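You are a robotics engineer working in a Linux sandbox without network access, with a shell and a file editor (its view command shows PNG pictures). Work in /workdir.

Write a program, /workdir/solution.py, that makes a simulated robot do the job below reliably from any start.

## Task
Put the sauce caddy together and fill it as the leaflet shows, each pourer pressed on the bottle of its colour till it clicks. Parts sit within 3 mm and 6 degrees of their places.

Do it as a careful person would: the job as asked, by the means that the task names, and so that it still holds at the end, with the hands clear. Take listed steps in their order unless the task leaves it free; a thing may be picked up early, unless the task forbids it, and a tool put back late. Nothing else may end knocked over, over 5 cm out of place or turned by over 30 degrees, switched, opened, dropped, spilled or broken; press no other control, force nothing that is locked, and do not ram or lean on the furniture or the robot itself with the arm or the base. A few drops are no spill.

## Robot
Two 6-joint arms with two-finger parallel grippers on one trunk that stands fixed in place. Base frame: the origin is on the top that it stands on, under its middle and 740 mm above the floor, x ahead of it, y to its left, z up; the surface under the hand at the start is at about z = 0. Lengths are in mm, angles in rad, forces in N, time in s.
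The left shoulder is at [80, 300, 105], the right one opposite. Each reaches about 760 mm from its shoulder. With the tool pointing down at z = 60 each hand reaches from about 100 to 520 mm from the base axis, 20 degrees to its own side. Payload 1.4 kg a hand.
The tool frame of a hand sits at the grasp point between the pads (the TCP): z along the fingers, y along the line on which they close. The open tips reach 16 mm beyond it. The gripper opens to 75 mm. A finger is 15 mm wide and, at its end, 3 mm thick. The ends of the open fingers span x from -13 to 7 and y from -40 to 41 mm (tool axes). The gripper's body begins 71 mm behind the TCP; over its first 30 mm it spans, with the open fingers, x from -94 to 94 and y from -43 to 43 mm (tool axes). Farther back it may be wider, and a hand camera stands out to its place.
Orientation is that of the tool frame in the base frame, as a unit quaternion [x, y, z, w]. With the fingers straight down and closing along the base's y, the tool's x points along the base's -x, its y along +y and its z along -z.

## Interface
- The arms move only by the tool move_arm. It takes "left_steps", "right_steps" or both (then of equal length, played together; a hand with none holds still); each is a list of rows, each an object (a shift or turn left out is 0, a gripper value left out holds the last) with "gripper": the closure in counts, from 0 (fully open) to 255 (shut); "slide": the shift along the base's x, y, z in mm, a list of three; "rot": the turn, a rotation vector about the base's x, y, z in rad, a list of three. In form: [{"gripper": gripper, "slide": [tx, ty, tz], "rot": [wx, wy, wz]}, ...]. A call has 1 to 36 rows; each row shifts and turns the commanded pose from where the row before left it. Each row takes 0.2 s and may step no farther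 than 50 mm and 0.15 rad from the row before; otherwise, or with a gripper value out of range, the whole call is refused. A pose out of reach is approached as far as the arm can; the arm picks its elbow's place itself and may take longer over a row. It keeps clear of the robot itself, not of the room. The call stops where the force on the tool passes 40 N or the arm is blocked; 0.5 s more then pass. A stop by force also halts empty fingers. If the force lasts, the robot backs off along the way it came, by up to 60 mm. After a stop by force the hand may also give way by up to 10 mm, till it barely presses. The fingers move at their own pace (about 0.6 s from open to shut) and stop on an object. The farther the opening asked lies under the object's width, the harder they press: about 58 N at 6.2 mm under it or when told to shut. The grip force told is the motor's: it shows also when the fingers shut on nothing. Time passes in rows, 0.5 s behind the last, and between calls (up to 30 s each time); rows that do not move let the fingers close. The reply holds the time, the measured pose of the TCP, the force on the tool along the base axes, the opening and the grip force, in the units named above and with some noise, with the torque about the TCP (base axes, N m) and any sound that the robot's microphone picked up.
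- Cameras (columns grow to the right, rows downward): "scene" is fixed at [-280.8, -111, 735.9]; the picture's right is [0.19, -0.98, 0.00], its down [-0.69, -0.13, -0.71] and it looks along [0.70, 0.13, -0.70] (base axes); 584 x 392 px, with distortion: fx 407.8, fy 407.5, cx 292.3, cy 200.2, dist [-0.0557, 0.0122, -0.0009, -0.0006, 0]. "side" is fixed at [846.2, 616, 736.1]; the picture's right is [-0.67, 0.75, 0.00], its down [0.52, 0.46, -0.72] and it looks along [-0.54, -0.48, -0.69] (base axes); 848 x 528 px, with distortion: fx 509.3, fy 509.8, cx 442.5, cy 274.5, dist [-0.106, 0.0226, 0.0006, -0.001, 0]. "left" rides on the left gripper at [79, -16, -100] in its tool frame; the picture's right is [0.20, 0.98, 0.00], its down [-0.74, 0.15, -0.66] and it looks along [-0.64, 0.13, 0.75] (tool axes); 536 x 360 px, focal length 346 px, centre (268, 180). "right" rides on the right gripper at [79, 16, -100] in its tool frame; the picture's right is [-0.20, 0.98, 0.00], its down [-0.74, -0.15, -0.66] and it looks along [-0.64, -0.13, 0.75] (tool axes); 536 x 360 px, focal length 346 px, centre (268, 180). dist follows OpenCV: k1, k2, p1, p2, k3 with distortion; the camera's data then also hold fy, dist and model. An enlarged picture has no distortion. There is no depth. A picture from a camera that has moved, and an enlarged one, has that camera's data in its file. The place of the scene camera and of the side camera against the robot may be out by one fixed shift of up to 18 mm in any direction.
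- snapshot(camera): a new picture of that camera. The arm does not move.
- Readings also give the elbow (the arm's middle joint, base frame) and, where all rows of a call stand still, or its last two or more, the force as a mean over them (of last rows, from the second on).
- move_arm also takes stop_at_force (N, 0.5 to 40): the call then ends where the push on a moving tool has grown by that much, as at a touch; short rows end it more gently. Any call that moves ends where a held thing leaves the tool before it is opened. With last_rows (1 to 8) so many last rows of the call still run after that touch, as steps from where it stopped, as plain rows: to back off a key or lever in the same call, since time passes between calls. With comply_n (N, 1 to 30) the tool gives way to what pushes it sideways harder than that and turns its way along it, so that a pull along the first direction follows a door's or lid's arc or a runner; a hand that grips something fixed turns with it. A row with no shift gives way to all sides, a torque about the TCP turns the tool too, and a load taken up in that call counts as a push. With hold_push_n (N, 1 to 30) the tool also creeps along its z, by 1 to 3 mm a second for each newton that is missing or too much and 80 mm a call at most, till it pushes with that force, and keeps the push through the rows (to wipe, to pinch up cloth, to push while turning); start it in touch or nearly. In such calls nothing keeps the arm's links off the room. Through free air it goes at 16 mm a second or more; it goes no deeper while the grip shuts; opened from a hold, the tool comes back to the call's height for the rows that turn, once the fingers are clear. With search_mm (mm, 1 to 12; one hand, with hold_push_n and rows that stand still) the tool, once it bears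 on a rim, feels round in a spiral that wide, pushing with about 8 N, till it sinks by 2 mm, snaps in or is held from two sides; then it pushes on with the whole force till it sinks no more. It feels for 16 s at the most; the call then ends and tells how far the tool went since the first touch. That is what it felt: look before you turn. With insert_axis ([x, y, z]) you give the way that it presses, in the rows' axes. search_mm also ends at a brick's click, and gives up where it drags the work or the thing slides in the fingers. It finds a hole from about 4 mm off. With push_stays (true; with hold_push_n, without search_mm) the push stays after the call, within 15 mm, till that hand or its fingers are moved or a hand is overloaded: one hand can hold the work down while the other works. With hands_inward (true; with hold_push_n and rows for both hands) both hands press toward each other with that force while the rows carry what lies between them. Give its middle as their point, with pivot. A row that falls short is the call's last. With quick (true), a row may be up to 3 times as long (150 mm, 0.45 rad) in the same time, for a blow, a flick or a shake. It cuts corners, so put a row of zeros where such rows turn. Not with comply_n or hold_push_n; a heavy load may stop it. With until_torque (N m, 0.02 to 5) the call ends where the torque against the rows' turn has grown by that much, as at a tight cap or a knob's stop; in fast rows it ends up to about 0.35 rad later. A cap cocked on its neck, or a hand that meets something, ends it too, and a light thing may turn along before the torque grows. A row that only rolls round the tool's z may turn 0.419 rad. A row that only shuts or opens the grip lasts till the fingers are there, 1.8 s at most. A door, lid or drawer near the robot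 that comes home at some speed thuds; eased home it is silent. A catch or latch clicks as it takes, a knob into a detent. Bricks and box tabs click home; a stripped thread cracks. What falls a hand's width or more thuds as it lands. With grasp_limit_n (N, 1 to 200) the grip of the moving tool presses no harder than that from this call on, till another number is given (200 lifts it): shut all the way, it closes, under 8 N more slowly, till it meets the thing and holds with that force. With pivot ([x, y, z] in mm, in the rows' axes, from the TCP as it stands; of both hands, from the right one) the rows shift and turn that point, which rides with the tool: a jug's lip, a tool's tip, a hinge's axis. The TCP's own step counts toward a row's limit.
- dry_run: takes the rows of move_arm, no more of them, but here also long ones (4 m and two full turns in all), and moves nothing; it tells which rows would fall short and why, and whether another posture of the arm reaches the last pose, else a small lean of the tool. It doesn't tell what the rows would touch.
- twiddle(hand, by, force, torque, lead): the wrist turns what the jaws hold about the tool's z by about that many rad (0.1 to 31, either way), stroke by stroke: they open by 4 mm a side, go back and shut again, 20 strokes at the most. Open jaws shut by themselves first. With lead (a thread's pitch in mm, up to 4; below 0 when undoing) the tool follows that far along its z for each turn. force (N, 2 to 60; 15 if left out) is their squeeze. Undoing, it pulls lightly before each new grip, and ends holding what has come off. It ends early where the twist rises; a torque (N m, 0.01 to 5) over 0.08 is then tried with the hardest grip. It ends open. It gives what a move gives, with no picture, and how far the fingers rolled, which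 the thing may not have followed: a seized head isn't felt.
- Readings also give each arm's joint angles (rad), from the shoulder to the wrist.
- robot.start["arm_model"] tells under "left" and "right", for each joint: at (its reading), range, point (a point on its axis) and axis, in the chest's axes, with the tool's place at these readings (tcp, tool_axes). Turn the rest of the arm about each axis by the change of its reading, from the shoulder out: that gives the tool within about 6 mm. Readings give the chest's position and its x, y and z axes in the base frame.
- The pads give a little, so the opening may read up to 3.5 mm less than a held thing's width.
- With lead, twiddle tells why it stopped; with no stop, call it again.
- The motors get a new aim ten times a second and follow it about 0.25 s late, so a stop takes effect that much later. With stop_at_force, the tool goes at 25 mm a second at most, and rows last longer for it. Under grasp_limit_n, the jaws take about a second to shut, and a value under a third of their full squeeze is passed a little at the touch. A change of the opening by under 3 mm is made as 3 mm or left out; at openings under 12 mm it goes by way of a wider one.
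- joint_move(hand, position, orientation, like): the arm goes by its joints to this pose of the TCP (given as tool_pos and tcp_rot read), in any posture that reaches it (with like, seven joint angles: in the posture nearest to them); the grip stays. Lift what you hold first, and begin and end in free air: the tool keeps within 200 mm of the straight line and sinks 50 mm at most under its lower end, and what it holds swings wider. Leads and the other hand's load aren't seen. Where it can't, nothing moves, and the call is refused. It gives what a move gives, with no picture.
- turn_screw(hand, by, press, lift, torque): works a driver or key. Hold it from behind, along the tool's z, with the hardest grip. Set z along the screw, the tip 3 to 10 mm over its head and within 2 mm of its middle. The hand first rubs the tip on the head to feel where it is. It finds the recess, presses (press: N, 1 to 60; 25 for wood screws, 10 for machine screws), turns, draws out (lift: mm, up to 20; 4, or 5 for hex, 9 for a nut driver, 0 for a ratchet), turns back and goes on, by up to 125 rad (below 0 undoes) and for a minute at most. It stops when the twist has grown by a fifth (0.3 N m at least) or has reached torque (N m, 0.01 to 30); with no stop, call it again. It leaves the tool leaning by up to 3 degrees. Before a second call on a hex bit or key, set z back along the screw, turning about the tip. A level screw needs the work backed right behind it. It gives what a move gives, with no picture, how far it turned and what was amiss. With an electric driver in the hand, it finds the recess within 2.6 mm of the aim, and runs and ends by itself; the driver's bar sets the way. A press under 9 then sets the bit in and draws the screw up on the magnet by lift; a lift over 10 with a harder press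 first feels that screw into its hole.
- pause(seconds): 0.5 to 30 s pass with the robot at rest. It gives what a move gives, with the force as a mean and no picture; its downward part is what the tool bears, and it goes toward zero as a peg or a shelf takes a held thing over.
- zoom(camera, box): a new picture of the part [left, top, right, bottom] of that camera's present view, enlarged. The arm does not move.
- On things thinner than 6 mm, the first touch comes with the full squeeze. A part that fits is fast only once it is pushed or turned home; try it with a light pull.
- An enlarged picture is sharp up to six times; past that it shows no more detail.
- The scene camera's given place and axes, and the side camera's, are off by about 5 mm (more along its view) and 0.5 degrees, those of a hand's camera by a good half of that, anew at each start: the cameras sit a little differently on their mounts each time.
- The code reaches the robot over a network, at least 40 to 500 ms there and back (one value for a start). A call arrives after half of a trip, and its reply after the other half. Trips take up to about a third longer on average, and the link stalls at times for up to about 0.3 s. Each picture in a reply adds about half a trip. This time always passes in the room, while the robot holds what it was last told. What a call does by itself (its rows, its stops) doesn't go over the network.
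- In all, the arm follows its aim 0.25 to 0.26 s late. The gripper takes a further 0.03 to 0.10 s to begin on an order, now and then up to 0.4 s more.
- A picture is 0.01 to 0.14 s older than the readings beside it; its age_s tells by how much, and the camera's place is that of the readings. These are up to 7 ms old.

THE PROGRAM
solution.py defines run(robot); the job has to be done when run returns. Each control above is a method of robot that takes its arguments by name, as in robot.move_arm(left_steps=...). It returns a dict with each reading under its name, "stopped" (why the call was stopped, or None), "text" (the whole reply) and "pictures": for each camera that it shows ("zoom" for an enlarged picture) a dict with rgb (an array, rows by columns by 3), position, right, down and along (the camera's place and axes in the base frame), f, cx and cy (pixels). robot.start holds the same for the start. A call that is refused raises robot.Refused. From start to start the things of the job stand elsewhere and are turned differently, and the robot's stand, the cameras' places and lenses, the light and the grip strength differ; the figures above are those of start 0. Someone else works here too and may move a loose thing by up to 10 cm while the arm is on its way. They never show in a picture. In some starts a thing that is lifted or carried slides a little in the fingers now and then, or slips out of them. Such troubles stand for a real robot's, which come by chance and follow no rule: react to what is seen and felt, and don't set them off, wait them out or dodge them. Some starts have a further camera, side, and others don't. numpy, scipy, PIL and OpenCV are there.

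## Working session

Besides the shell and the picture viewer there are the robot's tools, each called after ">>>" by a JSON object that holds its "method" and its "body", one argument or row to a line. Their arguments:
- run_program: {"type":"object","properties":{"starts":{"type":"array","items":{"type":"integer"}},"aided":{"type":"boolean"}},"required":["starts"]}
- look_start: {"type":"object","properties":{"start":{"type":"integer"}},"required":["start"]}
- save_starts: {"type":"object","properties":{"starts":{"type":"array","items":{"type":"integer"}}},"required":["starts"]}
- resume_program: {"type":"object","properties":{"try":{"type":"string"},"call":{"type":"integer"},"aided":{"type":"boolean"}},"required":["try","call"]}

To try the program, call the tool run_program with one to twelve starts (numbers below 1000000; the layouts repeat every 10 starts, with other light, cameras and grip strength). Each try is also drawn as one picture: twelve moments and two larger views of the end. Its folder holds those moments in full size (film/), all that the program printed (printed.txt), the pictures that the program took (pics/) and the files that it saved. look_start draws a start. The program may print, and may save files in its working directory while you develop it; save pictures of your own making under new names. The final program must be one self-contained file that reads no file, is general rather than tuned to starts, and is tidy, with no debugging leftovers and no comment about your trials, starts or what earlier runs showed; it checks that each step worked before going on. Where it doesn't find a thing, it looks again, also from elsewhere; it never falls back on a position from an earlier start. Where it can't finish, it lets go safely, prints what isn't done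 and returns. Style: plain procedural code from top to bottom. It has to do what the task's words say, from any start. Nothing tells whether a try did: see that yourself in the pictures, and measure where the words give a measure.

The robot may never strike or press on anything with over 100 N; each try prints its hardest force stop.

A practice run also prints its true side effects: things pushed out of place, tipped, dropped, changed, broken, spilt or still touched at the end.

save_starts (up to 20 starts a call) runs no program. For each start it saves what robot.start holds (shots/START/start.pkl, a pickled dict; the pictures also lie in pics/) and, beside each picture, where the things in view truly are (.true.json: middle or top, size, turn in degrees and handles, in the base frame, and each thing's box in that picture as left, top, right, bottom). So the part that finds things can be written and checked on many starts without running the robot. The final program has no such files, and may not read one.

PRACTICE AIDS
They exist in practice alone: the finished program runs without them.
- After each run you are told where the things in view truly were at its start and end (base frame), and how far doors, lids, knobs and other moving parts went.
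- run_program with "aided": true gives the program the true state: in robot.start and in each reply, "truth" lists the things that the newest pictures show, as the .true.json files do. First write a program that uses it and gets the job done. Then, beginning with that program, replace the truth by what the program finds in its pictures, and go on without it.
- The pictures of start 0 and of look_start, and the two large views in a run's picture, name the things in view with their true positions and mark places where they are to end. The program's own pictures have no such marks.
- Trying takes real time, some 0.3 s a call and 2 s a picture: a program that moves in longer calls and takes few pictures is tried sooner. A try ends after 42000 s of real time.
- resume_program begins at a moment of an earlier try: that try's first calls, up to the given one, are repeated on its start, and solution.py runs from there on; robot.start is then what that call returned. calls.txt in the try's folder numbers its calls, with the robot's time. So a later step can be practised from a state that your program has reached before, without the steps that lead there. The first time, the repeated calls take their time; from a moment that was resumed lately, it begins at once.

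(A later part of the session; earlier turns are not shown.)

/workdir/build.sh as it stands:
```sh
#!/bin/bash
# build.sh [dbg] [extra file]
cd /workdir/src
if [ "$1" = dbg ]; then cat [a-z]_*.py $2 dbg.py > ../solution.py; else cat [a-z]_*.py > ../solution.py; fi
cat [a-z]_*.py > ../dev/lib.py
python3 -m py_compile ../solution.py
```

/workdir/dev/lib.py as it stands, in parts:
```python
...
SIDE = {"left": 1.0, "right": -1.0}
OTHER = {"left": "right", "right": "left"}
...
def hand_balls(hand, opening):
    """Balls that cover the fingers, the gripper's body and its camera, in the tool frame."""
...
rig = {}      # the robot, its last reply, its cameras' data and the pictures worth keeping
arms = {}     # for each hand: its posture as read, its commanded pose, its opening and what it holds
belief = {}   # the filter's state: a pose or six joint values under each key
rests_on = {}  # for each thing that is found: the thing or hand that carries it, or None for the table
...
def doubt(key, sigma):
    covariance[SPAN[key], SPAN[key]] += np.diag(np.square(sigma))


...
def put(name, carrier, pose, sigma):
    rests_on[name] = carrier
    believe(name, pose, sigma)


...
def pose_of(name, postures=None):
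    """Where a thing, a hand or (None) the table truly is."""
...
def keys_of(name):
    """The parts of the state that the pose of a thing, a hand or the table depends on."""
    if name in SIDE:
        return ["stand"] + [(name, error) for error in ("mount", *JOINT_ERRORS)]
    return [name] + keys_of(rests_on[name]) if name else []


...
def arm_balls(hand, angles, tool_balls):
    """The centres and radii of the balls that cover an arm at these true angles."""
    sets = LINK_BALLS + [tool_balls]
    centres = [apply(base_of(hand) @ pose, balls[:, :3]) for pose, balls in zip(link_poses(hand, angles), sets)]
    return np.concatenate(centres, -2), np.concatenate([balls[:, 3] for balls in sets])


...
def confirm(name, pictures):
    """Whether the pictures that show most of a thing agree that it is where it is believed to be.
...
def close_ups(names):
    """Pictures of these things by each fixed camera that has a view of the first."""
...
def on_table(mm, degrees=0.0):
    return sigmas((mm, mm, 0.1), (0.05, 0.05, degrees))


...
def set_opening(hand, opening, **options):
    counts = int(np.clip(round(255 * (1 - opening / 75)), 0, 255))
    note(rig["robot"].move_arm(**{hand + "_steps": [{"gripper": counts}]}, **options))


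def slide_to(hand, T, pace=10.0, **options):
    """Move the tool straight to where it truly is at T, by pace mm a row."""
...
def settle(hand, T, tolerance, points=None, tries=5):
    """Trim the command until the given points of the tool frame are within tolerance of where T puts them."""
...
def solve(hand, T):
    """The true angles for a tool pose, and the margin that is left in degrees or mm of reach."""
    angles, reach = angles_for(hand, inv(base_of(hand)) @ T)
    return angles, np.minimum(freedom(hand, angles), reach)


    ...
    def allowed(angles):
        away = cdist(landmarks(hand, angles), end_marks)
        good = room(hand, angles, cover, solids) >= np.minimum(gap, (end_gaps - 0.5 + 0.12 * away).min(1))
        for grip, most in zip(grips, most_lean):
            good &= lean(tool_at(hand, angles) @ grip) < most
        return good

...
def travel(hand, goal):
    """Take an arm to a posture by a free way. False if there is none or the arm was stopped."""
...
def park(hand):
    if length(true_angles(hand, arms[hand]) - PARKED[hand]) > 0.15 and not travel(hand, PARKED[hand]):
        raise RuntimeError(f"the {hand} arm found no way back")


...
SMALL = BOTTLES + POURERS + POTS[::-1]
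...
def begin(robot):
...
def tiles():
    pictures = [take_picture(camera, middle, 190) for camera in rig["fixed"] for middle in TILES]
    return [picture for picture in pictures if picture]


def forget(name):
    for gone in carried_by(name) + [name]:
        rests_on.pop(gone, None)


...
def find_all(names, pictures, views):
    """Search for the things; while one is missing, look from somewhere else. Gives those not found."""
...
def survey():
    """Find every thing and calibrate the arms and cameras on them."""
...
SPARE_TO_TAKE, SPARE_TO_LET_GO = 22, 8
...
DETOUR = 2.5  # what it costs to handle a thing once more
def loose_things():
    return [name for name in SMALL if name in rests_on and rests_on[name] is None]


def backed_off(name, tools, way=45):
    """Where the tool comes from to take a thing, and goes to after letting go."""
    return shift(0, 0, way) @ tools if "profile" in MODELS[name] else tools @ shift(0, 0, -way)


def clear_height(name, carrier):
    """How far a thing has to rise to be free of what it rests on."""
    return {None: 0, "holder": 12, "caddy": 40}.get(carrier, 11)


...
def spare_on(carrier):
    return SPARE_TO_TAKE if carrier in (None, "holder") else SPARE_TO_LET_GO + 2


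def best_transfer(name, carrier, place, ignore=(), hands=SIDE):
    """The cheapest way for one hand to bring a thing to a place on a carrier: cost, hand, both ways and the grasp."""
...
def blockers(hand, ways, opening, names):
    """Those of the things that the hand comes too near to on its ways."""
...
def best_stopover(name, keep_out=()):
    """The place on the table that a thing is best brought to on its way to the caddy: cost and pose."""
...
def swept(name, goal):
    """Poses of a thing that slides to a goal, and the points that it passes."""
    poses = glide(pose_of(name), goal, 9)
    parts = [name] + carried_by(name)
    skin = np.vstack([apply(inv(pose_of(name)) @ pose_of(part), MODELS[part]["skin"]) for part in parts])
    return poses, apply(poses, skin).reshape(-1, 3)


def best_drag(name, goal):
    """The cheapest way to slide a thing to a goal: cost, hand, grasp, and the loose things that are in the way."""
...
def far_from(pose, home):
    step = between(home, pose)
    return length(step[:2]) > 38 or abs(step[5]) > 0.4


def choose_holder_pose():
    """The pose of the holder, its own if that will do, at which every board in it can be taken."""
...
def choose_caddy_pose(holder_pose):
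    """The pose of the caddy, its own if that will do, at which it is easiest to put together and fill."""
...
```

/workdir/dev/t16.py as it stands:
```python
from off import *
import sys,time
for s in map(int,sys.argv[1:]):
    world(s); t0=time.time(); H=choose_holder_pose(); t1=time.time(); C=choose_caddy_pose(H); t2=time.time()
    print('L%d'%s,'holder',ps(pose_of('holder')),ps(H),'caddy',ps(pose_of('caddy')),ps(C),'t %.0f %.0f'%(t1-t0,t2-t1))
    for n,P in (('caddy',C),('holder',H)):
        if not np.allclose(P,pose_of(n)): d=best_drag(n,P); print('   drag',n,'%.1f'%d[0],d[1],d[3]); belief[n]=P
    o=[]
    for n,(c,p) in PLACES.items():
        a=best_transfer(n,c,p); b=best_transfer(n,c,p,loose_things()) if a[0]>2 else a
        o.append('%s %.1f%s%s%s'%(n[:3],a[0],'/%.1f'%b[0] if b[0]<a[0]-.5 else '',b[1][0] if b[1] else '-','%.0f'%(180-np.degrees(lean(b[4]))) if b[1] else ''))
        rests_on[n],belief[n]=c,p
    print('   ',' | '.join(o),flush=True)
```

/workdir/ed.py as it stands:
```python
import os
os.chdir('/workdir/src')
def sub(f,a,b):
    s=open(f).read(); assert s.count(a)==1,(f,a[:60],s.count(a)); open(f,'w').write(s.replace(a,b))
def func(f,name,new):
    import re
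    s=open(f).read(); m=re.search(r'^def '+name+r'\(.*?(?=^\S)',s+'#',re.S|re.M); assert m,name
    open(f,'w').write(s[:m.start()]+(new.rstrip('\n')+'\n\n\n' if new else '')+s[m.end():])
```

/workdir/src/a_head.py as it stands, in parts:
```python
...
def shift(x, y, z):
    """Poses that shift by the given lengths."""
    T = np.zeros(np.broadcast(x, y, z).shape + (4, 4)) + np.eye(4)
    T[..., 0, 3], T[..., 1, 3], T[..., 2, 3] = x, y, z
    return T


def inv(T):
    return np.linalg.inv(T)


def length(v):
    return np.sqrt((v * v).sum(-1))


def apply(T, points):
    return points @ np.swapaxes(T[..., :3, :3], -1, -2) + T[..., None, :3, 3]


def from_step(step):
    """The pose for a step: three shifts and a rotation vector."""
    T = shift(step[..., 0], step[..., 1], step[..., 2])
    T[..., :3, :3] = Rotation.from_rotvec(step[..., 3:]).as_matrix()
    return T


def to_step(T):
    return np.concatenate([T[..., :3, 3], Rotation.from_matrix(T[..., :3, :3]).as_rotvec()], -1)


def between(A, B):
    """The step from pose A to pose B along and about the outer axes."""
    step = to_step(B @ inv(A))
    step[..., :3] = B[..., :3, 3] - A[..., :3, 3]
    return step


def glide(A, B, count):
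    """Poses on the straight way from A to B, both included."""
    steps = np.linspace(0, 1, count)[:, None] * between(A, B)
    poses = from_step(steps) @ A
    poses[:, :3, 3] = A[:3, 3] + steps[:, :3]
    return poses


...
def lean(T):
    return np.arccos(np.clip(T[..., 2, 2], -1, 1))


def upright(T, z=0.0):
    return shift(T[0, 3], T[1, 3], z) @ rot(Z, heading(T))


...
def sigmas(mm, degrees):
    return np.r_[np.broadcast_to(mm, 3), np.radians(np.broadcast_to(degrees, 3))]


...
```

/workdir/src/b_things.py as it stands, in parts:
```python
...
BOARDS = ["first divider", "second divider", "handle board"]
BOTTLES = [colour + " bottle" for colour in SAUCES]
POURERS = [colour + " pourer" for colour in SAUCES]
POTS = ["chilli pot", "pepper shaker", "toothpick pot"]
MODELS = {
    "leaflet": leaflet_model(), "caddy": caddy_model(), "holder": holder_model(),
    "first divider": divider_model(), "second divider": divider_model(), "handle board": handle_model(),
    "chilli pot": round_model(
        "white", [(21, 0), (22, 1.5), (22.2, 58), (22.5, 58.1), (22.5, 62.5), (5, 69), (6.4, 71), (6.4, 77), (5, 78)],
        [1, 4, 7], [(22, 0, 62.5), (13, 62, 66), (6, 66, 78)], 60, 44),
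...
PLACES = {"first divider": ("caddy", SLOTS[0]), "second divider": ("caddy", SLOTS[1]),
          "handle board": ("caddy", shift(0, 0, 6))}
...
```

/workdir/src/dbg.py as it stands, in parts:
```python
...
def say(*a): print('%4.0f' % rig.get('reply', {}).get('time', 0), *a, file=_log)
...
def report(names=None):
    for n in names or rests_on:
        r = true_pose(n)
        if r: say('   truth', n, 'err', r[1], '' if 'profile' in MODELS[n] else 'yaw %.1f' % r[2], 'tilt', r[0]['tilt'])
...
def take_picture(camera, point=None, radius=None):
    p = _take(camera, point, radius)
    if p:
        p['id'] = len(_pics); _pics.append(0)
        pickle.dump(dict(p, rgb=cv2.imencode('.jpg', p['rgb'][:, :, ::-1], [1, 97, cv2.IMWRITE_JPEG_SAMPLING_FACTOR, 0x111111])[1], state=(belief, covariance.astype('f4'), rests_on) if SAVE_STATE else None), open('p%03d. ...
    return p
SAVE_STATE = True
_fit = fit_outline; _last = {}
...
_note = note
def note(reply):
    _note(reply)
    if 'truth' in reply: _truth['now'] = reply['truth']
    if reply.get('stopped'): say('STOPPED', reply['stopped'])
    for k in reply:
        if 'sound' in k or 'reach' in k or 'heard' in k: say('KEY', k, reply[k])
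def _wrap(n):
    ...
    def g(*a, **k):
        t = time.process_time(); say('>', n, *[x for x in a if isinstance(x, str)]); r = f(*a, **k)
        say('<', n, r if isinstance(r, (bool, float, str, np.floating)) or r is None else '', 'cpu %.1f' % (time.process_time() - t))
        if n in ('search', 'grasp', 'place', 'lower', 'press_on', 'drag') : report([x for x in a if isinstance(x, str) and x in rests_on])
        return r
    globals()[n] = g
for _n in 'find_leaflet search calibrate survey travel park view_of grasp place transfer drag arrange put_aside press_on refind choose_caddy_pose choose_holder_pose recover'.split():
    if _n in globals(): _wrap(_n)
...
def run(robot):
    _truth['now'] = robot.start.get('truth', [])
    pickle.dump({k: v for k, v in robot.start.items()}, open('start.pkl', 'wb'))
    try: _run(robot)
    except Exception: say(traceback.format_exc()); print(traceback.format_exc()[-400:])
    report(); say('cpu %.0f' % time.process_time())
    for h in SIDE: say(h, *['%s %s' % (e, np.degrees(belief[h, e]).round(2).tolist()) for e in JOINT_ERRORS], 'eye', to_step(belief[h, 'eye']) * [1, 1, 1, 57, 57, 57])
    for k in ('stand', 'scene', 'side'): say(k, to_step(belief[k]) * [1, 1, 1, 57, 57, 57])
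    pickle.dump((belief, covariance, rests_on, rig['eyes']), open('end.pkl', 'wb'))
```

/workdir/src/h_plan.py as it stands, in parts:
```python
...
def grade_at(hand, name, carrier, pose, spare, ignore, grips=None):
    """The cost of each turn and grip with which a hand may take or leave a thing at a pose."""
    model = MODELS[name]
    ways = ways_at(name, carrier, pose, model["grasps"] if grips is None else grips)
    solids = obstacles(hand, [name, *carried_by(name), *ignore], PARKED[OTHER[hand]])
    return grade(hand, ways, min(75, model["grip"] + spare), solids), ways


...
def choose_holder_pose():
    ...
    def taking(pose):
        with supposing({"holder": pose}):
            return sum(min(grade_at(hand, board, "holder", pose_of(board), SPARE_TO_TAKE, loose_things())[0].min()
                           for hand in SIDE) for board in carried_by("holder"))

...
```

```bash
cd /workdir; cat > e_tmp.py <<'EOF'
from ed import *
sub('h_plan.py','''            return sum(min(grade_at(hand, board,''','''            return 3 * sum(min(grade_at(hand, board,''')
sub('h_plan.py','''                           for hand in SIDE) for board''','''                               for hand in SIDE) for board''')
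EOF
python3 e_tmp.py; ./build.sh dbg; cd dev; (python3 t16.py 1 3 4 > /tmp/a.txt 2>&1 & python3 t16.py 5 7 8 > /tmp/b.txt 2>&1; wait); cat /tmp/a.txt /tmp/b.txt
```

```text
L1 holder (732,-108,166) (637,-148,-177) caddy (453,-60,30) (361,-85,56) t 2 23
   drag caddy 0.2 right []
   drag holder 2.1 right []
    fir 1.6r35 | sec inf/1.4r35 | han 1.1r30 | red 0.4r0 | blu 0.8r10 | yel 0.9l20 | red 0.7r20 | blu 1.8l20 | yel 1.1r20 | chi 0.7r0 | pep 5.5r10 | too 1.0r10
L3 holder (701,34,166) (701,34,166) caddy (437,26,-89) (423,-123,-177) t 2 15
   drag caddy 0.4 right []
    fir 3.3l55 | sec 3.4l55 | han 3.9l55 | red 0.7r10 | blu 1.0r10 | yel 0.8r10 | red 1.5r20 | blu 0.9r20 | yel 0.7r10 | chi 2.9l50 | pep 1.7r10 | too 0.8r0
L4 holder (633,59,176) (633,59,176) caddy (404,-106,50) (322,-27,57) t 2 7
   drag caddy 0.2 right []
    fir 1.7l30 | sec 1.8l40 | han 2.5l45 | red 0.5r10 | blu 0.8r0 | yel 0.7l10 | red 0.7r10 | blu 0.9r20 | yel 0.7l20 | chi 0.7r0 | pep 1.1r0 | too 1.3l10
L5 holder (662,112,-158) (627,112,-175) caddy (428,27,-177) (428,27,-177) t 2 4
   drag holder 0.8 left []
    fir 1.1l30 | sec 1.4l35 | han 2.2l45 | red 1.8r20 | blu 2.2r20 | yel 0.8l10 | red 1.8l30 | blu 2.3r40 | yel 0.8r20 | chi 2.0l20 | pep 1.5l10 | too 1.6r20
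L7 holder (717,22,173) (622,62,156) caddy (401,-17,173) (401,-17,173) t 2 4
   drag holder 1.8 left []
    fir 1.5l35 | sec 1.7l30 | han 1.5l35 | red 2.0r40 | blu 2.6r20 | yel 0.6l10 | red 1.4r30 | blu 1.1r20 | yel 1.2l20 | chi 1.9l20 | pep 1.6l10 | too 1.2r10
L8 holder (605,399,-139) (605,399,-139) caddy (293,331,-14) (293,331,-14) t 0 4
    fir 0.6l20 | sec 0.9l25 | han 1.9l40 | red 1.3l30 | blu 1.5l10 | yel 0.4l10 | red 0.7l10 | blu 1.2l20 | yel 0.5l10 | chi 0.9l0 | pep 1.6l10 | too 1.1l10
```

```bash
cd /workdir; cat > src/i_skills.py <<'EOF'
# ------------------------------------------------------------------ handling things

class Setback(Exception):
    """Something did not go as planned; the robot has to look again before it goes on."""


def need(condition, trouble):
    if not condition:
        raise Setback(trouble)


def held_by(hand):
    return next((name for name in rests_on if rests_on[name] == hand), None)


def leeway(name):
    """How a thing may have shifted unseen, given what it rests on."""
    carrier, is_round = rests_on[name], "profile" in MODELS[name]
    if carrier in SIDE:
        return sigmas((1, 0.1, 1), (0.1, 1.5, 0.1))
    if name in BOARDS:
        return sigmas((0.7, 0.2, 0.4), (0.5, 0.4, 0.2))
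    if carrier in BOTTLES:
        return sigmas((0.2, 0.2, 1), (0.5, 0.5, 0))
    return on_table(1, 0 if is_round else 0.5)


def check(name, pictures):
    """Whether a thing is about where it is believed to be; None if the pictures can't tell."""
    for factor in (1, 5):
        doubt(name, factor * leeway(name))
        verdict = confirm(name, pictures)
        if verdict is not False:
            break
    return verdict


def look(hand, names, thorough=False):
    """Check things with a hand's camera, and with the fixed ones too if need be. Gives those that are not there."""
    pictures = [take_picture(hand)]
    if thorough:
        pictures += close_ups(names)
    missing = []
    for name in names:
        verdict = check(name, pictures)
        if not verdict and not thorough:
            verdict = check(name, pictures + close_ups([name]))
        if verdict is False:
            missing.append(name)
    return missing


def take_hold(name, hand, grasp, squeeze):
    """Close a hand on a thing; the grasp is the tool's pose in the thing's frame."""
    carrier, width = rests_on[name], MODELS[name]["grip"]
    park(OTHER[hand])
    set_opening(hand, min(75, width + spare_on(carrier)))
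    need(travel(hand, solve(hand, backed_off(name, pose_of(name) @ grasp))[0]), f"no way to the {name}")
    need(not look(hand, [other for other in (carrier, name) if other], name in BOARDS), f"the {name} is not where it was")
    slide_to(hand, backed_off(name, pose_of(name) @ grasp))
    need(slide_to(hand, pose_of(name) @ grasp, 5, stop_at_force=12), f"the hand met something by the {name}")
    settle(hand, pose_of(name) @ grasp, 0.6)
    set_opening(hand, 0, grasp_limit_n=squeeze)
    if not width - 5 < arms[hand]["opening"] < width + 3:
        let_go(name, hand)
        raise Setback(f"the fingers missed the {name}")


def let_go(name, hand):
    set_opening(hand, min(75, MODELS[name]["grip"] + spare_on(rests_on[name])))
    slide_to(hand, backed_off(name, pose_of(hand)), 8)


def pick_up(name, hand, tool, grasp):
    """Take a thing with the tool at this pose, lift it free and see how it sits in the hand."""
    turn = inv(pose_of(name)) @ tool @ inv(grasp)
    height = clear_height(name, rests_on[name]) + 10
    take_hold(name, hand, turn @ grasp, 30 if name in BOTTLES + POTS else 200)
    off = to_step(grasp @ inv(pose_of(hand)) @ pose_of(name) @ turn) * (1, 0, 1, 0, 1, 0)
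    put(name, hand, inv(grasp) @ from_step(off), sigmas((1, 0.6, 1), (0.4, 1, 0.4)))
    need(slide_to(hand, shift(0, 0, height) @ pose_of(hand), 6), f"the {name} did not come up")


def line_up(name, hand, carrier, tool_at_height, height, tolerance):
    """Hold a thing above its place, and correct until the cameras see it there."""
    names = [other for other in [name] + keys_of(carrier)[::-1] if other]
    ends = apply(belief[name], MODELS[name]["skin"][MODELS[name]["skin"][:, 2] == 0])
    for attempt in range(4):
        need(not look(hand, names, carrier is not None), f"the {name} or its place is not where it was")
        if attempt and settle(hand, tool_at_height(height), tolerance, ends, 0) < 1.5 * tolerance:
            return
        slide_to(hand, tool_at_height(height), 5)
        settle(hand, tool_at_height(height), tolerance, ends)
        if carrier is None:
            return


def height_over(name, goal):
    return pose_of(name)[2, 3] - goal[2, 3]


def press_on(name, hand, tool_at_height):
    """Press a pourer onto its bottle. True if it clicked."""
    for depth in range(10, -14, -1):
        slide_to(hand, tool_at_height(depth), 2)
        say('press', depth, 'z %.1f' % (pose_of(name)[2, 3] - pose_of(PLACES[name][0])[2, 3]), 'read', arms[hand]['read'][:3, 3], 'F', arms[hand]['force'], rig['reply']['text'][-150:].replace('\n', ' ') if 'lick' in rig['reply']['text'] else '')
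        if arms[hand]['force'][2] > 32 or 'lick' in rig['reply']['text']:
            break
    return True


def set_down(name, carrier, place):
    """Bring the thing in a hand to a place on a carrier, and let go of it there."""
    hand, model = rests_on[name], MODELS[name]
    costs, _ = grade_at(hand, name, carrier, pose_of(carrier) @ place, SPARE_TO_LET_GO, (), inv(belief[name])[None])
    need(costs.min() < np.inf, f"the {name} can't be set down as it is held")
    place = place @ model["turns"][costs.argmin()]
    clear = clear_height(name, carrier)

    def tool_at_height(height):
        return shift(0, 0, height) @ pose_of(carrier) @ place @ inv(belief[name])

    outwards = np.zeros(3)
    if carrier and name not in BOARDS:
        outwards = pose_of("caddy")[:3, 1] * (8 if name not in POTS else -8)
    need(travel(hand, solve(hand, shift(*outwards) @ tool_at_height(clear + 14))[0]), f"no way for the {name}")
    for attempt in range(6):
        line_up(name, hand, carrier, tool_at_height, clear + 4, 0.4 if name in BOARDS else 0.6)
        if carrier in BOTTLES:
            if press_on(name, hand, tool_at_height):
                break
        else:
            slide_to(hand, tool_at_height(3), 5, stop_at_force=8)
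            say('lowered', name, 'h %.1f' % height_over(name, pose_of(carrier) @ place), 'F', arms[hand]['force'])
            if height_over(name, pose_of(carrier) @ place) < 6:
                if name not in BOARDS:
                    settle(hand, tool_at_height(3), 0.5)
                slide_to(hand, tool_at_height(-1.5), 2, stop_at_force=6)
                say('seated', name, 'h %.1f' % height_over(name, pose_of(carrier) @ place), 'F', arms[hand]['force'], to_step(inv(pose_of(carrier) @ place) @ pose_of(name)) * [1, 1, 1, 57, 57, 57])
                break
        slide_to(hand, tool_at_height(clear + 6), 5)
    else:
        raise Setback(f"the {name} does not go in")
    off = to_step(inv(pose_of(carrier) @ place) @ pose_of(name)) * (1, 1, 0, 0, 0, 0)
    put(name, carrier, place if name in BOARDS + POURERS else place @ from_step(off), np.zeros(6))
    doubt(name, leeway(name))
    let_go(name, hand)
    need(not look(hand, keys_of(name)[::-1], carrier is not None), f"the {name} did not stay")
    say('placed', name, to_step(inv(place) @ belief[name]) * [1, 1, 1, 57, 57, 57])


def transfer(name, carrier, place):
    cost, hand, take, _, grasp = best_transfer(name, carrier, place)
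    need(cost < np.inf, f"the {name} is out of reach")
    say('plan', name, hand, 'cost %.1f tilt %.0f' % (cost, 180 - np.degrees(lean(grasp))), grasp[:3, 3])
    pick_up(name, hand, take[0], grasp)
    set_down(name, carrier, place)


def put_aside(name, keep_out=()):
    spot = best_stopover(name, keep_out)[1]
    need(spot is not None, f"no room for the {name}")
    transfer(name, None, spot)


def hand_points(hand, ways, opening):
    """The low points of an arm on its ways."""
    points = arm_balls(hand, solve(hand, ways)[0].reshape(-1, 6), hand_balls(hand, opening))[0].reshape(-1, 3)
    return points[points[:, 2] < 150]


def drag(name, goal):
    """Slide the caddy or the holder over the table, after clearing its way."""
    cost, hand, grasp, others = best_drag(name, goal)
    need(cost < np.inf, f"the {name} can't be moved")
    poses, passed = swept(name, goal)
    for other in others:
        put_aside(other, np.vstack([passed, hand_points(hand, poses @ grasp, 30)]))
    take_hold(name, hand, grasp, 200)
    grip = inv(pose_of(name)) @ pose_of(hand)
    arrived = all(slide_to(hand, shift(0, 0, 1) @ pose @ grip, 8) for pose in glide(pose_of(name), goal, 7)[1:])
    put(name, None, upright(pose_of(hand) @ inv(grip)), on_table(1.5, 1.5))
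    let_go(name, hand)
    need(not look(hand, [name], True) and arrived, f"the {name} did not follow")


EOF
cat > src/z_run.py <<'EOF'
# ------------------------------------------------------------------ the job

def misplacement(name):
    """How far a part is from its place, as a share of what is allowed."""
    carrier, place = PLACES[name]
    if rests_on.get(name) != carrier:
        return np.inf
    offs = to_step(inv(place @ MODELS[name]["turns"]) @ belief[name])
    off = offs[length(offs[:, 3:]).argmin()]
    return max(length(off[:3]) / 3, np.degrees(length(off[3:] if name in BOARDS else off[3:5])) / 6)


def advance(name):
    """Take the next step that brings a part to its place."""
    carrier, place = PLACES[name]
    for hand in SIDE:
        held = held_by(hand)
        if held:
            return set_down(held, *PLACES[held]) if held == name else set_down(held, None, best_stopover(held)[1])
    cost = best_transfer(name, carrier, place)[0]
    if cost > DETOUR:
        free_cost, hand, take, leave, _ = best_transfer(name, carrier, place, loose_things())
        if free_cost + DETOUR < cost:
            ways, opening = np.stack([take, leave]), MODELS[name]["grip"] + SPARE_TO_TAKE
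            others = blockers(hand, ways, opening, [other for other in loose_things() if other != name])
            if others and free_cost + DETOUR * len(others) < cost:
                return put_aside(others[0], hand_points(hand, ways, opening))
        if name not in BOARDS:
            relay_cost, spot = best_stopover(name)
            if relay_cost + DETOUR / 2 < cost:
                return transfer(name, None, spot)
    return transfer(name, carrier, place)


def recover():
    """Find out how things stand after a setback."""
    for hand in SIDE:
        held = held_by(hand)
        if held and arms[hand]["opening"] < MODELS[held]["grip"] - 5:
            forget(held)
        tool = pose_of(hand)
        if tool[2, 3] < 170 and solve(hand, shift(0, 0, 50) @ tool)[1] > 1:
            slide_to(hand, shift(0, 0, 50) @ tool)
    pictures = tiles() + [take_picture(hand) for hand in SIDE]
    for name in [name for name in rests_on if rests_on[name] is None and name != "leaflet"]:
        if check(name, pictures) is False:
            forget(name)
    missing = find_all([name for name in ["caddy", "holder"] + SMALL if name not in rests_on], pictures, 3)
    if missing:
        raise RuntimeError("not found: " + ", ".join(missing))


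def keep_trying(done, step):
    for _ in range(8):
        if done():
            return
        try:
            step()
        except Setback as trouble:
            say('SETBACK', trouble)
            recover()
    raise RuntimeError("gave up")


def slide_over(name, goal):
    keep_trying(lambda: length(between(pose_of(name), goal) * (1, 1, 0, 0, 0, 100)) < 12, lambda: drag(name, goal))


def run(robot):
    begin(robot)
    survey()
    holder_home = pose_of("holder")
    holder_pose = choose_holder_pose()
    slide_over("caddy", choose_caddy_pose(holder_pose))
    slide_over("holder", holder_pose)
    for name in PLACES:
        keep_trying(lambda: misplacement(name) < 0.75, lambda: advance(name))
        if name == BOARDS[-1] and far_from(pose_of("holder"), holder_home):
            slide_over("holder", holder_home)
    for hand in SIDE:
        park(hand)


EOF
python3 - <<'EOF'
import re
s=open('/workdir/src/dbg.py').read()
s=s.replace("'find_leaflet search calibrate survey travel park view_of grasp place transfer drag arrange put_aside press_on refind choose_caddy_pose choose_holder_pose recover'","'find_leaflet search calibrate survey travel view_of pick_up set_down line_up drag put_aside press_on refind choose_caddy_pose choose_holder_pose recover'")
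s=s.replace("if n in ('search', 'grasp', 'place', 'lower', 'press_on', 'drag') : report([x for x in a if isinstance(x, str) and x in rests_on])","if n in ('search', 'pick_up', 'set_down', 'line_up', 'drag') : report([x for x in a if isinstance(x, str) and x in rests_on][:2])\n        if n == 'survey': pickle.dump((belief, covariance, rests_on, arms), open('survey.pkl', 'wb')); say('CALLS', _calls[0])")
s=s.replace("    _note(reply)\n","    _note(reply); _calls[0] += 1\n").replace("SAVE_STATE = True","SAVE_STATE = True; _calls = [0]")
s=s.replace("print(traceback.format_exc()[-400:])","print(traceback.format_exc()[-90:])")
open('/workdir/src/dbg.py','w').write(s)
EOF
./build.sh dbg; du -sh runs; df -h . | tail -1
```

```text
1.2G	runs
/dev/vda        252G  2.6G   79G   4% /
```

>>> {"method": "run_program", "body": {
  "starts": [32,38,29],
  "aided": true
}}

```text
start 32: the program ran to its end; ended at 970 s after 789 calls; force stops 0; side effects: sc pepper is still touched; picture: runs/013_start32/film.png
truly, at the start (base frame, mm): caddy middle [334.0, 119.0, 23.0], turned 121.0 degrees; divider middle [508.0, 488.0, 25.0], turned -153.0 degrees; divider middle [535.0, 435.0, 25.0], turned -153.0 degrees; handle board middle [562.0, 381.0, 80.0], turned -153.0 degrees; soy bottle middle [436.0, 13.0, 52.0], turned 124.0 degrees; vinegar bottle middle [53.0, -70.0, 52.0], turned -40.0 degrees; oil bottle middle [455.0, 277.0, 52.0], turned 172.0 degrees; chilli pot middle [246.0, 28.0, 39.0], turned 139.0 degrees; pepper shaker middle [178.0, -92.0, 39.0], turned 116.0 degrees; toothpick pot middle [255.0, 328.0, 35.0], turned 64.0 degrees; red pourer middle [158.0, -10.0, 15.0], turned -81.0 degrees; blue pourer middle [348.0, 323.0, 15.0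], turned 151.0 degrees; yellow pourer middle [351.0, -93.0, 15.0], turned 53.0 degrees; leaflet middle [567.0, -70.0, 133.0], turned -137.0 degrees; divider holder middle [535.0, 435.0, 9.0], turned -153.0 degrees
truly, at the end (base frame, mm): caddy middle [335.0, 119.0, 23.0], turned 122.0 degrees; divider middle [350.0, 94.0, 26.0], turned -148.0 degrees; divider middle [319.0, 144.0, 26.0], turned -148.0 degrees; handle board middle [335.0, 119.0, 81.0], turned 122.0 degrees; soy bottle middle [339.0, 55.0, 58.0], turned -104.0 degrees; vinegar bottle middle [313.0, 105.0, 58.0], turned -163.0 degrees; oil bottle middle [281.0, 153.0, 58.0], turned -87.0 degrees; chilli pot middle [391.0, 85.0, 45.0], turned -169.0 degrees; pepper shaker middle [178.0, -91.0, 95.0], turned 117.0 degrees; toothpick pot middle [255.0, 328.0, 35.0], turned 64.0 degrees; red pourer middle [339.0, 55.0, 112.0], turned -100.0 degrees; blue pourer middle [313.0, 105.0, 112.0], turned -110.0 degrees; yellow pourer middle [281.0, 153.0, 112.0], turned 94.0 degrees; leaflet middle [567.0, -70.0, 133.0], turned -137.0 degrees
on.py", line 1714, in keep_trying
    raise RuntimeError("gave up")
RuntimeError: gave up

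start 38: the program ran to its end; ended at 319 s after 108 calls; force stops 0; side effects: none; picture: runs/013_start38/film.png
truly, at the start (base frame, mm): caddy middle [293.0, 331.0, 23.0], turned -14.0 degrees; divider middle [566.0, 444.0, 25.0], turned -139.0 degrees; divider middle [605.0, 399.0, 25.0], turned -139.0 degrees; handle board middle [645.0, 354.0, 80.0], turned -139.0 degrees; soy bottle middle [185.0, -228.0, 52.0], turned 48.0 degrees; vinegar bottle middle [400.0, -38.0, 52.0], turned -152.0 degrees; oil bottle middle [390.0, 84.0, 52.0], turned -141.0 degrees; chilli pot middle [241.0, 0.0, 39.0], turned 52.0 degrees; pepper shaker middle [446.0, 29.0, 39.0], turned 134.0 degrees; toothpick pot middle [470.0, 131.0, 35.0], turned -105.0 degrees; red pourer middle [170.0, 98.0, 15.0], turned -116.0 degrees; blue pourer middle [345.0, -130.0, 15.0], turned 115.0 degrees; yellow pourer middle [268.0, 137.0, 15.0], turned 103.0 degrees; divider holder middle [605.0, 399.0, 9.0], turned -139.0 degrees; leaflet middle [584.0, -125.0, 133.0], turned -136.0 degrees
truly, at the end (base frame, mm): caddy middle [293.0, 331.0, 23.0], turned -14.0 degrees; divider middle [566.0, 444.0, 25.0], turned -139.0 degrees; divider middle [605.0, 399.0, 25.0], turned -139.0 degrees; handle board middle [645.0, 354.0, 80.0], turned -139.0 degrees; soy bottle middle [185.0, -228.0, 52.0], turned 48.0 degrees; vinegar bottle middle [400.0, -38.0, 52.0], turned -152.0 degrees; oil bottle middle [390.0, 84.0, 52.0], turned -141.0 degrees; chilli pot middle [241.0, 0.0, 39.0], turned 52.0 degrees; pepper shaker middle [446.0, 29.0, 39.0], turned 134.0 degrees; toothpick pot middle [470.0, 131.0, 35.0], turned -105.0 degrees; red pourer middle [170.0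, 98.0, 15.0], turned -116.0 degrees; blue pourer middle [345.0, -130.0, 15.0], turned 115.0 degrees; yellow pourer middle [268.0, 137.0, 15.0], turned 103.0 degrees
join(missing))
RuntimeError: not found: red bottle, red pourer, pepper shaker, chilli pot

start 29: the program ran to its end; ended at 656 s after 405 calls; force stops 0; side effects: sc vinegar is still touched; picture: runs/013_start29/film.png
truly, at the start (base frame, mm): caddy middle [360.0, 129.0, 23.0], turned -56.0 degrees; divider middle [573.0, -75.0, 25.0], turned 172.0 degrees; divider middle [564.0, -134.0, 25.0], turned 172.0 degrees; handle board middle [556.0, -194.0, 80.0], turned 172.0 degrees; soy bottle middle [247.0, -195.0, 52.0], turned -156.0 degrees; vinegar bottle middle [65.0, -136.0, 52.0], turned -40.0 degrees; oil bottle middle [261.0, -118.0, 52.0], turned 24.0 degrees; chilli pot middle [-17.0, -217.0, 39.0], turned -143.0 degrees; pepper shaker middle [161.0, -56.0, 39.0], turned -10.0 degrees; toothpick pot middle [359.0, -107.0, 35.0], turned 80.0 degrees; red pourer middle [190.0, 109.0, 15.0], turned 178.0 degrees; blue pourer middle [143.0, 215.0, 15.0], turned -14.0 degrees; yellow pourer middle [294.0, -56.0, 15.0], turned 6.0 degrees; leaflet middle [352.0, -403.0, 133.0], turned 177.0 degrees; divider holder middle [564.0, -134.0, 9.0], turned 172.0 degrees
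truly, at the end (base frame, mm): caddy middle [318.0, 48.0, 23.0], turned 0.0 degrees; divider middle [288.0, 49.0, 26.0], turned 90.0 degrees; divider middle [347.0, 48.0, 26.0], turned -90.0 degrees; handle board middle [318.0, 48.0, 81.0], turned 180.0 degrees; soy bottle middle [255.0, 79.0, 58.0], turned 116.0 degrees; vinegar bottle middle [64.0, -137.0, 108.0], turned -41.0 degrees; oil bottle middle [261.0, -118.0, 52.0], turned 24.0 degrees; chilli pot middle [-17.0, -217.0, 39.0], turned -143.0 degrees; pepper shaker middle [161.0, -56.0, 39.0], turned -10.0 degrees; toothpick pot middle [359.0, -107.0, 35.0], turned 80.0 degrees; red pourer middle [190.0, 109.0, 15.0], turned 178.0 degrees; blue pourer middle [143.0, 215.0, 15.0], turned -14.0 degrees; yellow pourer middle [294.0, -56.0, 15.0], turned 6.0 degrees; leaflet middle [352.0, -403.0, 133.0], turned 177.0 degrees
on.py", line 1714, in keep_trying
    raise RuntimeError("gave up")
RuntimeError: gave up
```

```bash
cd /workdir
cat > lg.sh <<'EOF'
#!/bin/bash
# lg.sh run [pattern] : log after the survey, without observations
sed -n '/< survey/,$p' /workdir/runs/$1/dbg.txt | grep -vE "  obs |[<>] (travel|view_of|line_up)|< (pick_up|set_down)|^ *File|\^\^|offset" | grep -E "${2:-.}" | sed 's/  */ /g' | cut -c1-${W:-150}
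EOF
chmod +x lg.sh; ./lg.sh 013_start32 | grep -v truth | head -150
```

```text
 106 < survey None cpu 19.8
 106 CALLS 30
 106 > choose_holder_pose
 106 < choose_holder_pose cpu 0.0
 106 > choose_caddy_pose
 106 < choose_caddy_pose cpu 4.7
 106 plan first divider left cost 0.3 tilt 10 [-22. 0. 33.]
 106 > pick_up first divider left
 140 > set_down first divider caddy
 163 lowered first divider h 2.6 F [0.4 0.4 0.8]
 164 STOPPED stopped in row 3 (left hand): the force on the tool changed by as much as was asked; the commanded pose now lies on the row's line, as fa
 164 seated first divider h 1.5 F [-0.9 0. 0.2] [-0.4 -0.2 1.5 -0.2 0.2 0. ]
 167 placed first divider [-0.2 -0.3 -0.6 -0.7 -0. 0.1]
 167 plan second divider left cost 0.4 tilt 10 [-22. 0. 33.]
 167 > pick_up second divider left
 186 > set_down second divider caddy
 213 lowered second divider h 4.1 F [-0.6 0.2 1.8]
 215 STOPPED stopped in row 3 (left hand): the force on the tool changed by as much as was asked; the commanded pose now lies on the row's line, as fa
 215 seated second divider h 1.6 F [ 1.2 -0.9 0.7] [-0.1 0.4 1.6 0. 0.2 0.3]
 217 placed second divider [-0.3 -0.1 -0.6 -0.5 -0.1 0. ]
 217 plan handle board left cost 0.6 tilt 20 [-37. 0. 95.]
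 217 > pick_up handle board left
 238 > set_down handle board caddy
 270 lowered handle board h 3.8 F [ 0.5 -0.4 0. ]
 272 seated handle board h 0.1 F [ 0.2 -0.2 4.1] [ 0.3 0.1 0.1 0.1 -0.1 -0. ]
 275 placed handle board [-0. 0.1 -0.1 0.1 0.1 -0.1]
 275 plan red bottle left cost 0.7 tilt 10 [ 0. 0. 64.]
 275 > pick_up red bottle left
 292 > set_down red bottle caddy
 315 lowered red bottle h 4.0 F [-0.3 -0.1 -1.2]
 320 seated red bottle h -0.6 F [-1.2 1.5 0.1] [-0.4 -0.1 -0.6 -0.2 -0. 0. ]
 323 placed red bottle [0.8 1.1 0. 0. 0. 0. ]
 323 plan blue bottle left cost 0.7 tilt 0 [ 0. 0. 64.]
 323 > pick_up blue bottle left
 342 > set_down blue bottle caddy
 361 lowered blue bottle h 5.2 F [ 0.3 -0.7 -1. ]
 364 STOPPED stopped in row 3 (left hand): the force on the tool changed by as much as was asked; the commanded pose now lies on the row's line, as fa
 364 seated blue bottle h 0.8 F [-1.4 1.4 1. ] [ 0.1 -0. 0.8 0. -0. -0. ]
 367 placed blue bottle [ 2. 2.2 0. -0. -0. 0. ]
 367 plan blue bottle left cost 1.8 tilt 20 [ 0. 0. 64.]
 367 > pick_up blue bottle left
 381 > set_down blue bottle caddy
 396 lowered blue bottle h 3.5 F [ 0.4 -2. 0. ]
 401 seated blue bottle h -0.1 F [-0.2 1.4 -0.8] [ 0.2 -0.7 -0.1 0.1 -0.1 0.1]
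 404 placed blue bottle [-1. -1. 0.1 -0. 0. -0. ]
 404 plan yellow bottle left cost 1.1 tilt 10 [ 0. 0. 64.]
 404 > pick_up yellow bottle left
 436 > set_down yellow bottle caddy
 467 lowered yellow bottle h 4.2 F [ 0.6 0.5 -0.6]
 470 STOPPED stopped in row 3 (left hand): the force on the tool changed by as much as was asked; the commanded pose now lies on the row's line, as fa
 470 seated yellow bottle h 0.6 F [-1.4 0.1 0.5] [-0.7 0.6 0.6 0.1 -0.1 0.1]
 472 placed yellow bottle [-1.3 0.4 -0. -0. -0. -0. ]
 472 plan red pourer left cost 0.8 tilt 20 [ 0. 0. 19.]
 472 > pick_up red pourer left
 489 > set_down red pourer red bottle
 508 > press_on red pourer left
 510 press 10 z 104.3 read [340.5 50.1 130.9] F [ 2.4 -1.1 9.2] 
 510 press 9 z 104.3 read [340.3 50.1 130.9] F [ 0.5 -0.8 7.4] 
 511 press 8 z 104.1 read [340.4 50.1 130.7] F [0.9 0.2 9.7] 
 512 press 7 z 103.8 read [340.5 49.9 130.4] F [-0.7 1.3 9.5] 
 513 press 6 z 103.6 read [340.7 49.2 130.3] F [ 0.9 0. 14.1] 
 514 press 5 z 103.4 read [340.8 48.7 130.1] F [ 0.9 1.3 14.1] 
 515 press 4 z 103.2 read [341.3 47.4 130. ] F [-0.2 -0.1 16.7] 
 515 press 3 z 103.1 read [340.9 47.8 129.9] F [-1.1 1. 16.1] 
 516 press 2 z 103.0 read [341.3 45.8 129.8] F [-2.7 3.2 14.6] 
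 517 press 1 z 102.7 read [341.8 45.4 129.6] F [-1.2 0.7 16.3] 
 518 press 0 z 102.1 read [342.2 44.4 129. ] F [-1.9 0.7 16.7] 
 519 press -1 z 93.9 read [341.2 47.5 120.4] F [-3.1 1.6 2.2] 
 520 press -2 z 93.4 read [341. 47.4 120.1] F [ 1.7 -0.8 9.4] 
 520 press -3 z 92.9 read [341.6 47.9 119.6] F [-0.9 0.1 9.3] 
 521 press -4 z 92.9 read [341.6 47.9 119.6] F [0.4 0.8 8.4] 
 522 press -5 z 92.6 read [341.3 47.7 119.3] F [ 0.7 -0.2 12.1] 
 523 press -6 z 92.3 read [341.6 47.8 119. ] F [-0.7 0.3 12.9] 
 524 press -7 z 91.9 read [341.1 47.4 118.7] F [ 0.2 0.2 15.6] 
 524 press -8 z 91.9 read [341.2 47.4 118.7] F [-0.2 0. 15. ] 
 525 press -9 z 91.9 read [341.5 47.8 118.7] F [-1.2 0.5 15.9] 
 526 press -10 z 91.7 read [341.6 47.9 118.5] F [ 0. 1.1 18.7] 
 527 press -11 z 91.0 read [341.6 47.7 117.9] F [-1.3 1.4 20.7] 
 528 press -12 z 90.8 read [341.7 47.5 117.7] F [-1.9 0.4 21. ] 
 528 press -13 z 90.2 read [341.9 47.4 117.2] F [-2.3 1.1 23.2] 
 528 < press_on True cpu 0.1
 533 placed red pourer [ 0.3 -0.2 3.2 0.3 0.4 -0. ]
 533 plan red pourer left cost 0.8 tilt 20 [ 0. 0. 19.]
 533 > pick_up red pourer left
 545 > set_down red pourer red bottle
 548 > press_on red pourer left
 550 press 10 z 102.0 read [342.7 49. 128.6] F [ 1.2 -2.5 2.2] 
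 551 press 9 z 100.3 read [342.8 49.1 126.9] F [ 0.8 -1.3 0.7] 
 552 press 8 z 99.5 read [342.9 49.3 126.1] F [ 0.2 -1.3 0.6] 
 552 press 7 z 98.2 read [342.5 49. 124.8] F [ 1.6 -0.8 0.9] 
 553 press 6 z 96.7 read [342.2 49.3 123.3] F [ 2.1 -2.4 1.3] 
 554 press 5 z 96.0 read [342.6 49. 122.6] F [ 2.3 -3.4 1.4] 
 555 press 4 z 95.5 read [342.6 48.6 122.1] F [ 1.8 -2.2 2.9] 
 556 press 3 z 95.5 read [342.3 48.5 122.1] F [ 0.2 -2.4 3. ] 
 556 press 2 z 95.5 read [342.4 48.5 122.1] F [-0.1 -0.7 4. ] 
 557 press 1 z 95.0 read [342.2 48.4 121.9] F [ 0.8 -2. 6.8] 
 558 press 0 z 95.1 read [342.7 48.7 121.7] F [-2.1 0.6 4.2] 
 559 press -1 z 94.3 read [342.6 48.5 121.3] F [ 0.3 -1.2 8.8] 
 560 press -2 z 94.0 read [342.9 48.8 121. ] F [ 0.7 -0.2 10.7] 
 560 press -3 z 93.7 read [342.9 48.6 120.7] F [-1.8 1.4 10.4] 
 561 press -4 z 93.6 read [342.8 48.6 120.7] F [-0.4 -0.5 12.4] 
 562 press -5 z 93.2 read [342.8 48.5 120.4] F [ 0.6 0.2 14. ] 
 563 press -6 z 92.7 read [342.9 48.2 120. ] F [ 0.1 -0.2 16. ] 
 564 press -7 z 92.6 read [343.2 48.4 119.9] F [-0.8 0.2 16. ] 
 565 KEY heard snap
 565 press -8 z 91.9 read [342.7 48.6 119.2] F [-1.3 0.8 17.3] 
 566 press -9 z 91.5 read [342.6 48.2 118.9] F [-1.5 1.5 18.5] 
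 566 press -10 z 91.5 read [342.6 48.2 118.9] F [-1.5 1.6 18.8] 
 567 press -11 z 91.0 read [342.9 48.5 118.4] F [-1.7 0.1 21.6] 
 568 press -12 z 90.5 read [343. 48.5 118. ] F [-2.3 1.2 24. ] 
 569 press -13 z 90.5 read [343.1 48.4 118. ] F [-1.6 1.9 23.4] 
 569 < press_on True cpu 0.1
 573 placed red pourer [ 0.3 -0.2 2.3 0.2 0.5 0. ]
 573 plan red pourer left cost 0.8 tilt 20 [ 0. 0. 19.]
 573 > pick_up red pourer left
 583 > set_down red pourer red bottle
 588 > press_on red pourer left
 590 press 10 z 102.2 read [338.4 49.7 129. ] F [ 3.1 -2.4 0.2] 
 590 press 9 z 101.9 read [338.8 49.6 128.7] F [ 0.2 -0.3 -1. ] 
 591 press 8 z 100.1 read [338.9 49.6 126.9] F [ 1.7 -0.7 -0.7] 
 592 press 7 z 99.6 read [339. 49.2 126.4] F [-0.6 -0.4 -0.2] 
 593 press 6 z 98.6 read [338.8 49.4 125.4] F [ 1.1 -0.2 -1. ] 
 594 press 5 z 97.0 read [338.6 49.5 123.8] F [ 2.6 -2.4 0.1] 
 595 press 4 z 96.0 read [338.9 49.3 122.8] F [-0.1 -0.8 -0.6] 
 595 press 3 z 96.0 read [338.9 49.3 122.8] F [ 0.8 -0.1 -0.6] 
 596 press 2 z 94.1 read [338.7 49.4 120.9] F [ 1.7 -0.7 0.8] 
 597 press 1 z 93.9 read [338.7 49.5 120.6] F [ 1.9 -0.6 2.7] 
 598 press 0 z 93.4 read [338.6 49.6 120.4] F [ 1.4 -0.9 5.1] 
 599 press -1 z 93.3 read [338.6 49.7 120.4] F [ 1.4 -0.5 5.9] 
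 600 press -2 z 93.0 read [338.4 49.7 120.1] F [ 1.5 -1.3 7.1] 
 600 press -3 z 92.6 read [338.2 49.8 119.8] F [1.7 0. 8.2] 
 601 press -4 z 92.3 read [338.4 50.1 119.6] F [ 0.8 -0.6 10.5] 
 602 press -5 z 92.4 read [338.4 50. 119.6] F [ 0.4 -1.4 9.4] 
 603 press -6 z 91.8 read [338.3 49.5 119.2] F [ 0.9 -0.6 12.7] 
 604 press -7 z 91.4 read [338.4 49.4 118.9] F [ 1.4 -0.1 14.9] 
 604 press -8 z 91.2 read [338.5 49.3 118.7] F [ 1.1 0.7 16. ] 
 605 press -9 z 91.1 read [338.5 49.3 118.7] F [ 0.6 0.5 16.6] 
 606 press -10 z 90.8 read [338.6 48.9 118.4] F [ 0.8 0.2 17.7] 
 607 press -11 z 90.4 read [338.6 49.1 118.2] F [-0.6 1. 19.8] 
 608 press -12 z 90.0 read [338.1 48.2 117.9] F [-1.2 2.6 22.4] 
 609 press -13 z 90.0 read [338.3 48.2 117.8] F [-0.3 1.5 21.5] 
 609 < press_on True cpu 0.1
 613 placed red pourer [ 0.1 -0.1 1.5 -0. 0.3 -0. ]
 613 plan blue pourer left cost 0.7 tilt 10 [ 0. 0. 19.]
 613 > pick_up blue pourer left
 632 > set_down blue pourer blue bottle
 667 > press_on blue pourer left
 668 press 10 z 102.1 read [310. 100.1 129.4] F [ 0.6 -1.2 0.6] 
 669 press 9 z 101.4 read [310.5 100.3 128.7] F [-0.1 -0.8 1.2] 
 670 press 8 z 100.0 read [310.3 100. 127.4] F [ 1.2 -0.9 0. ] 
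```

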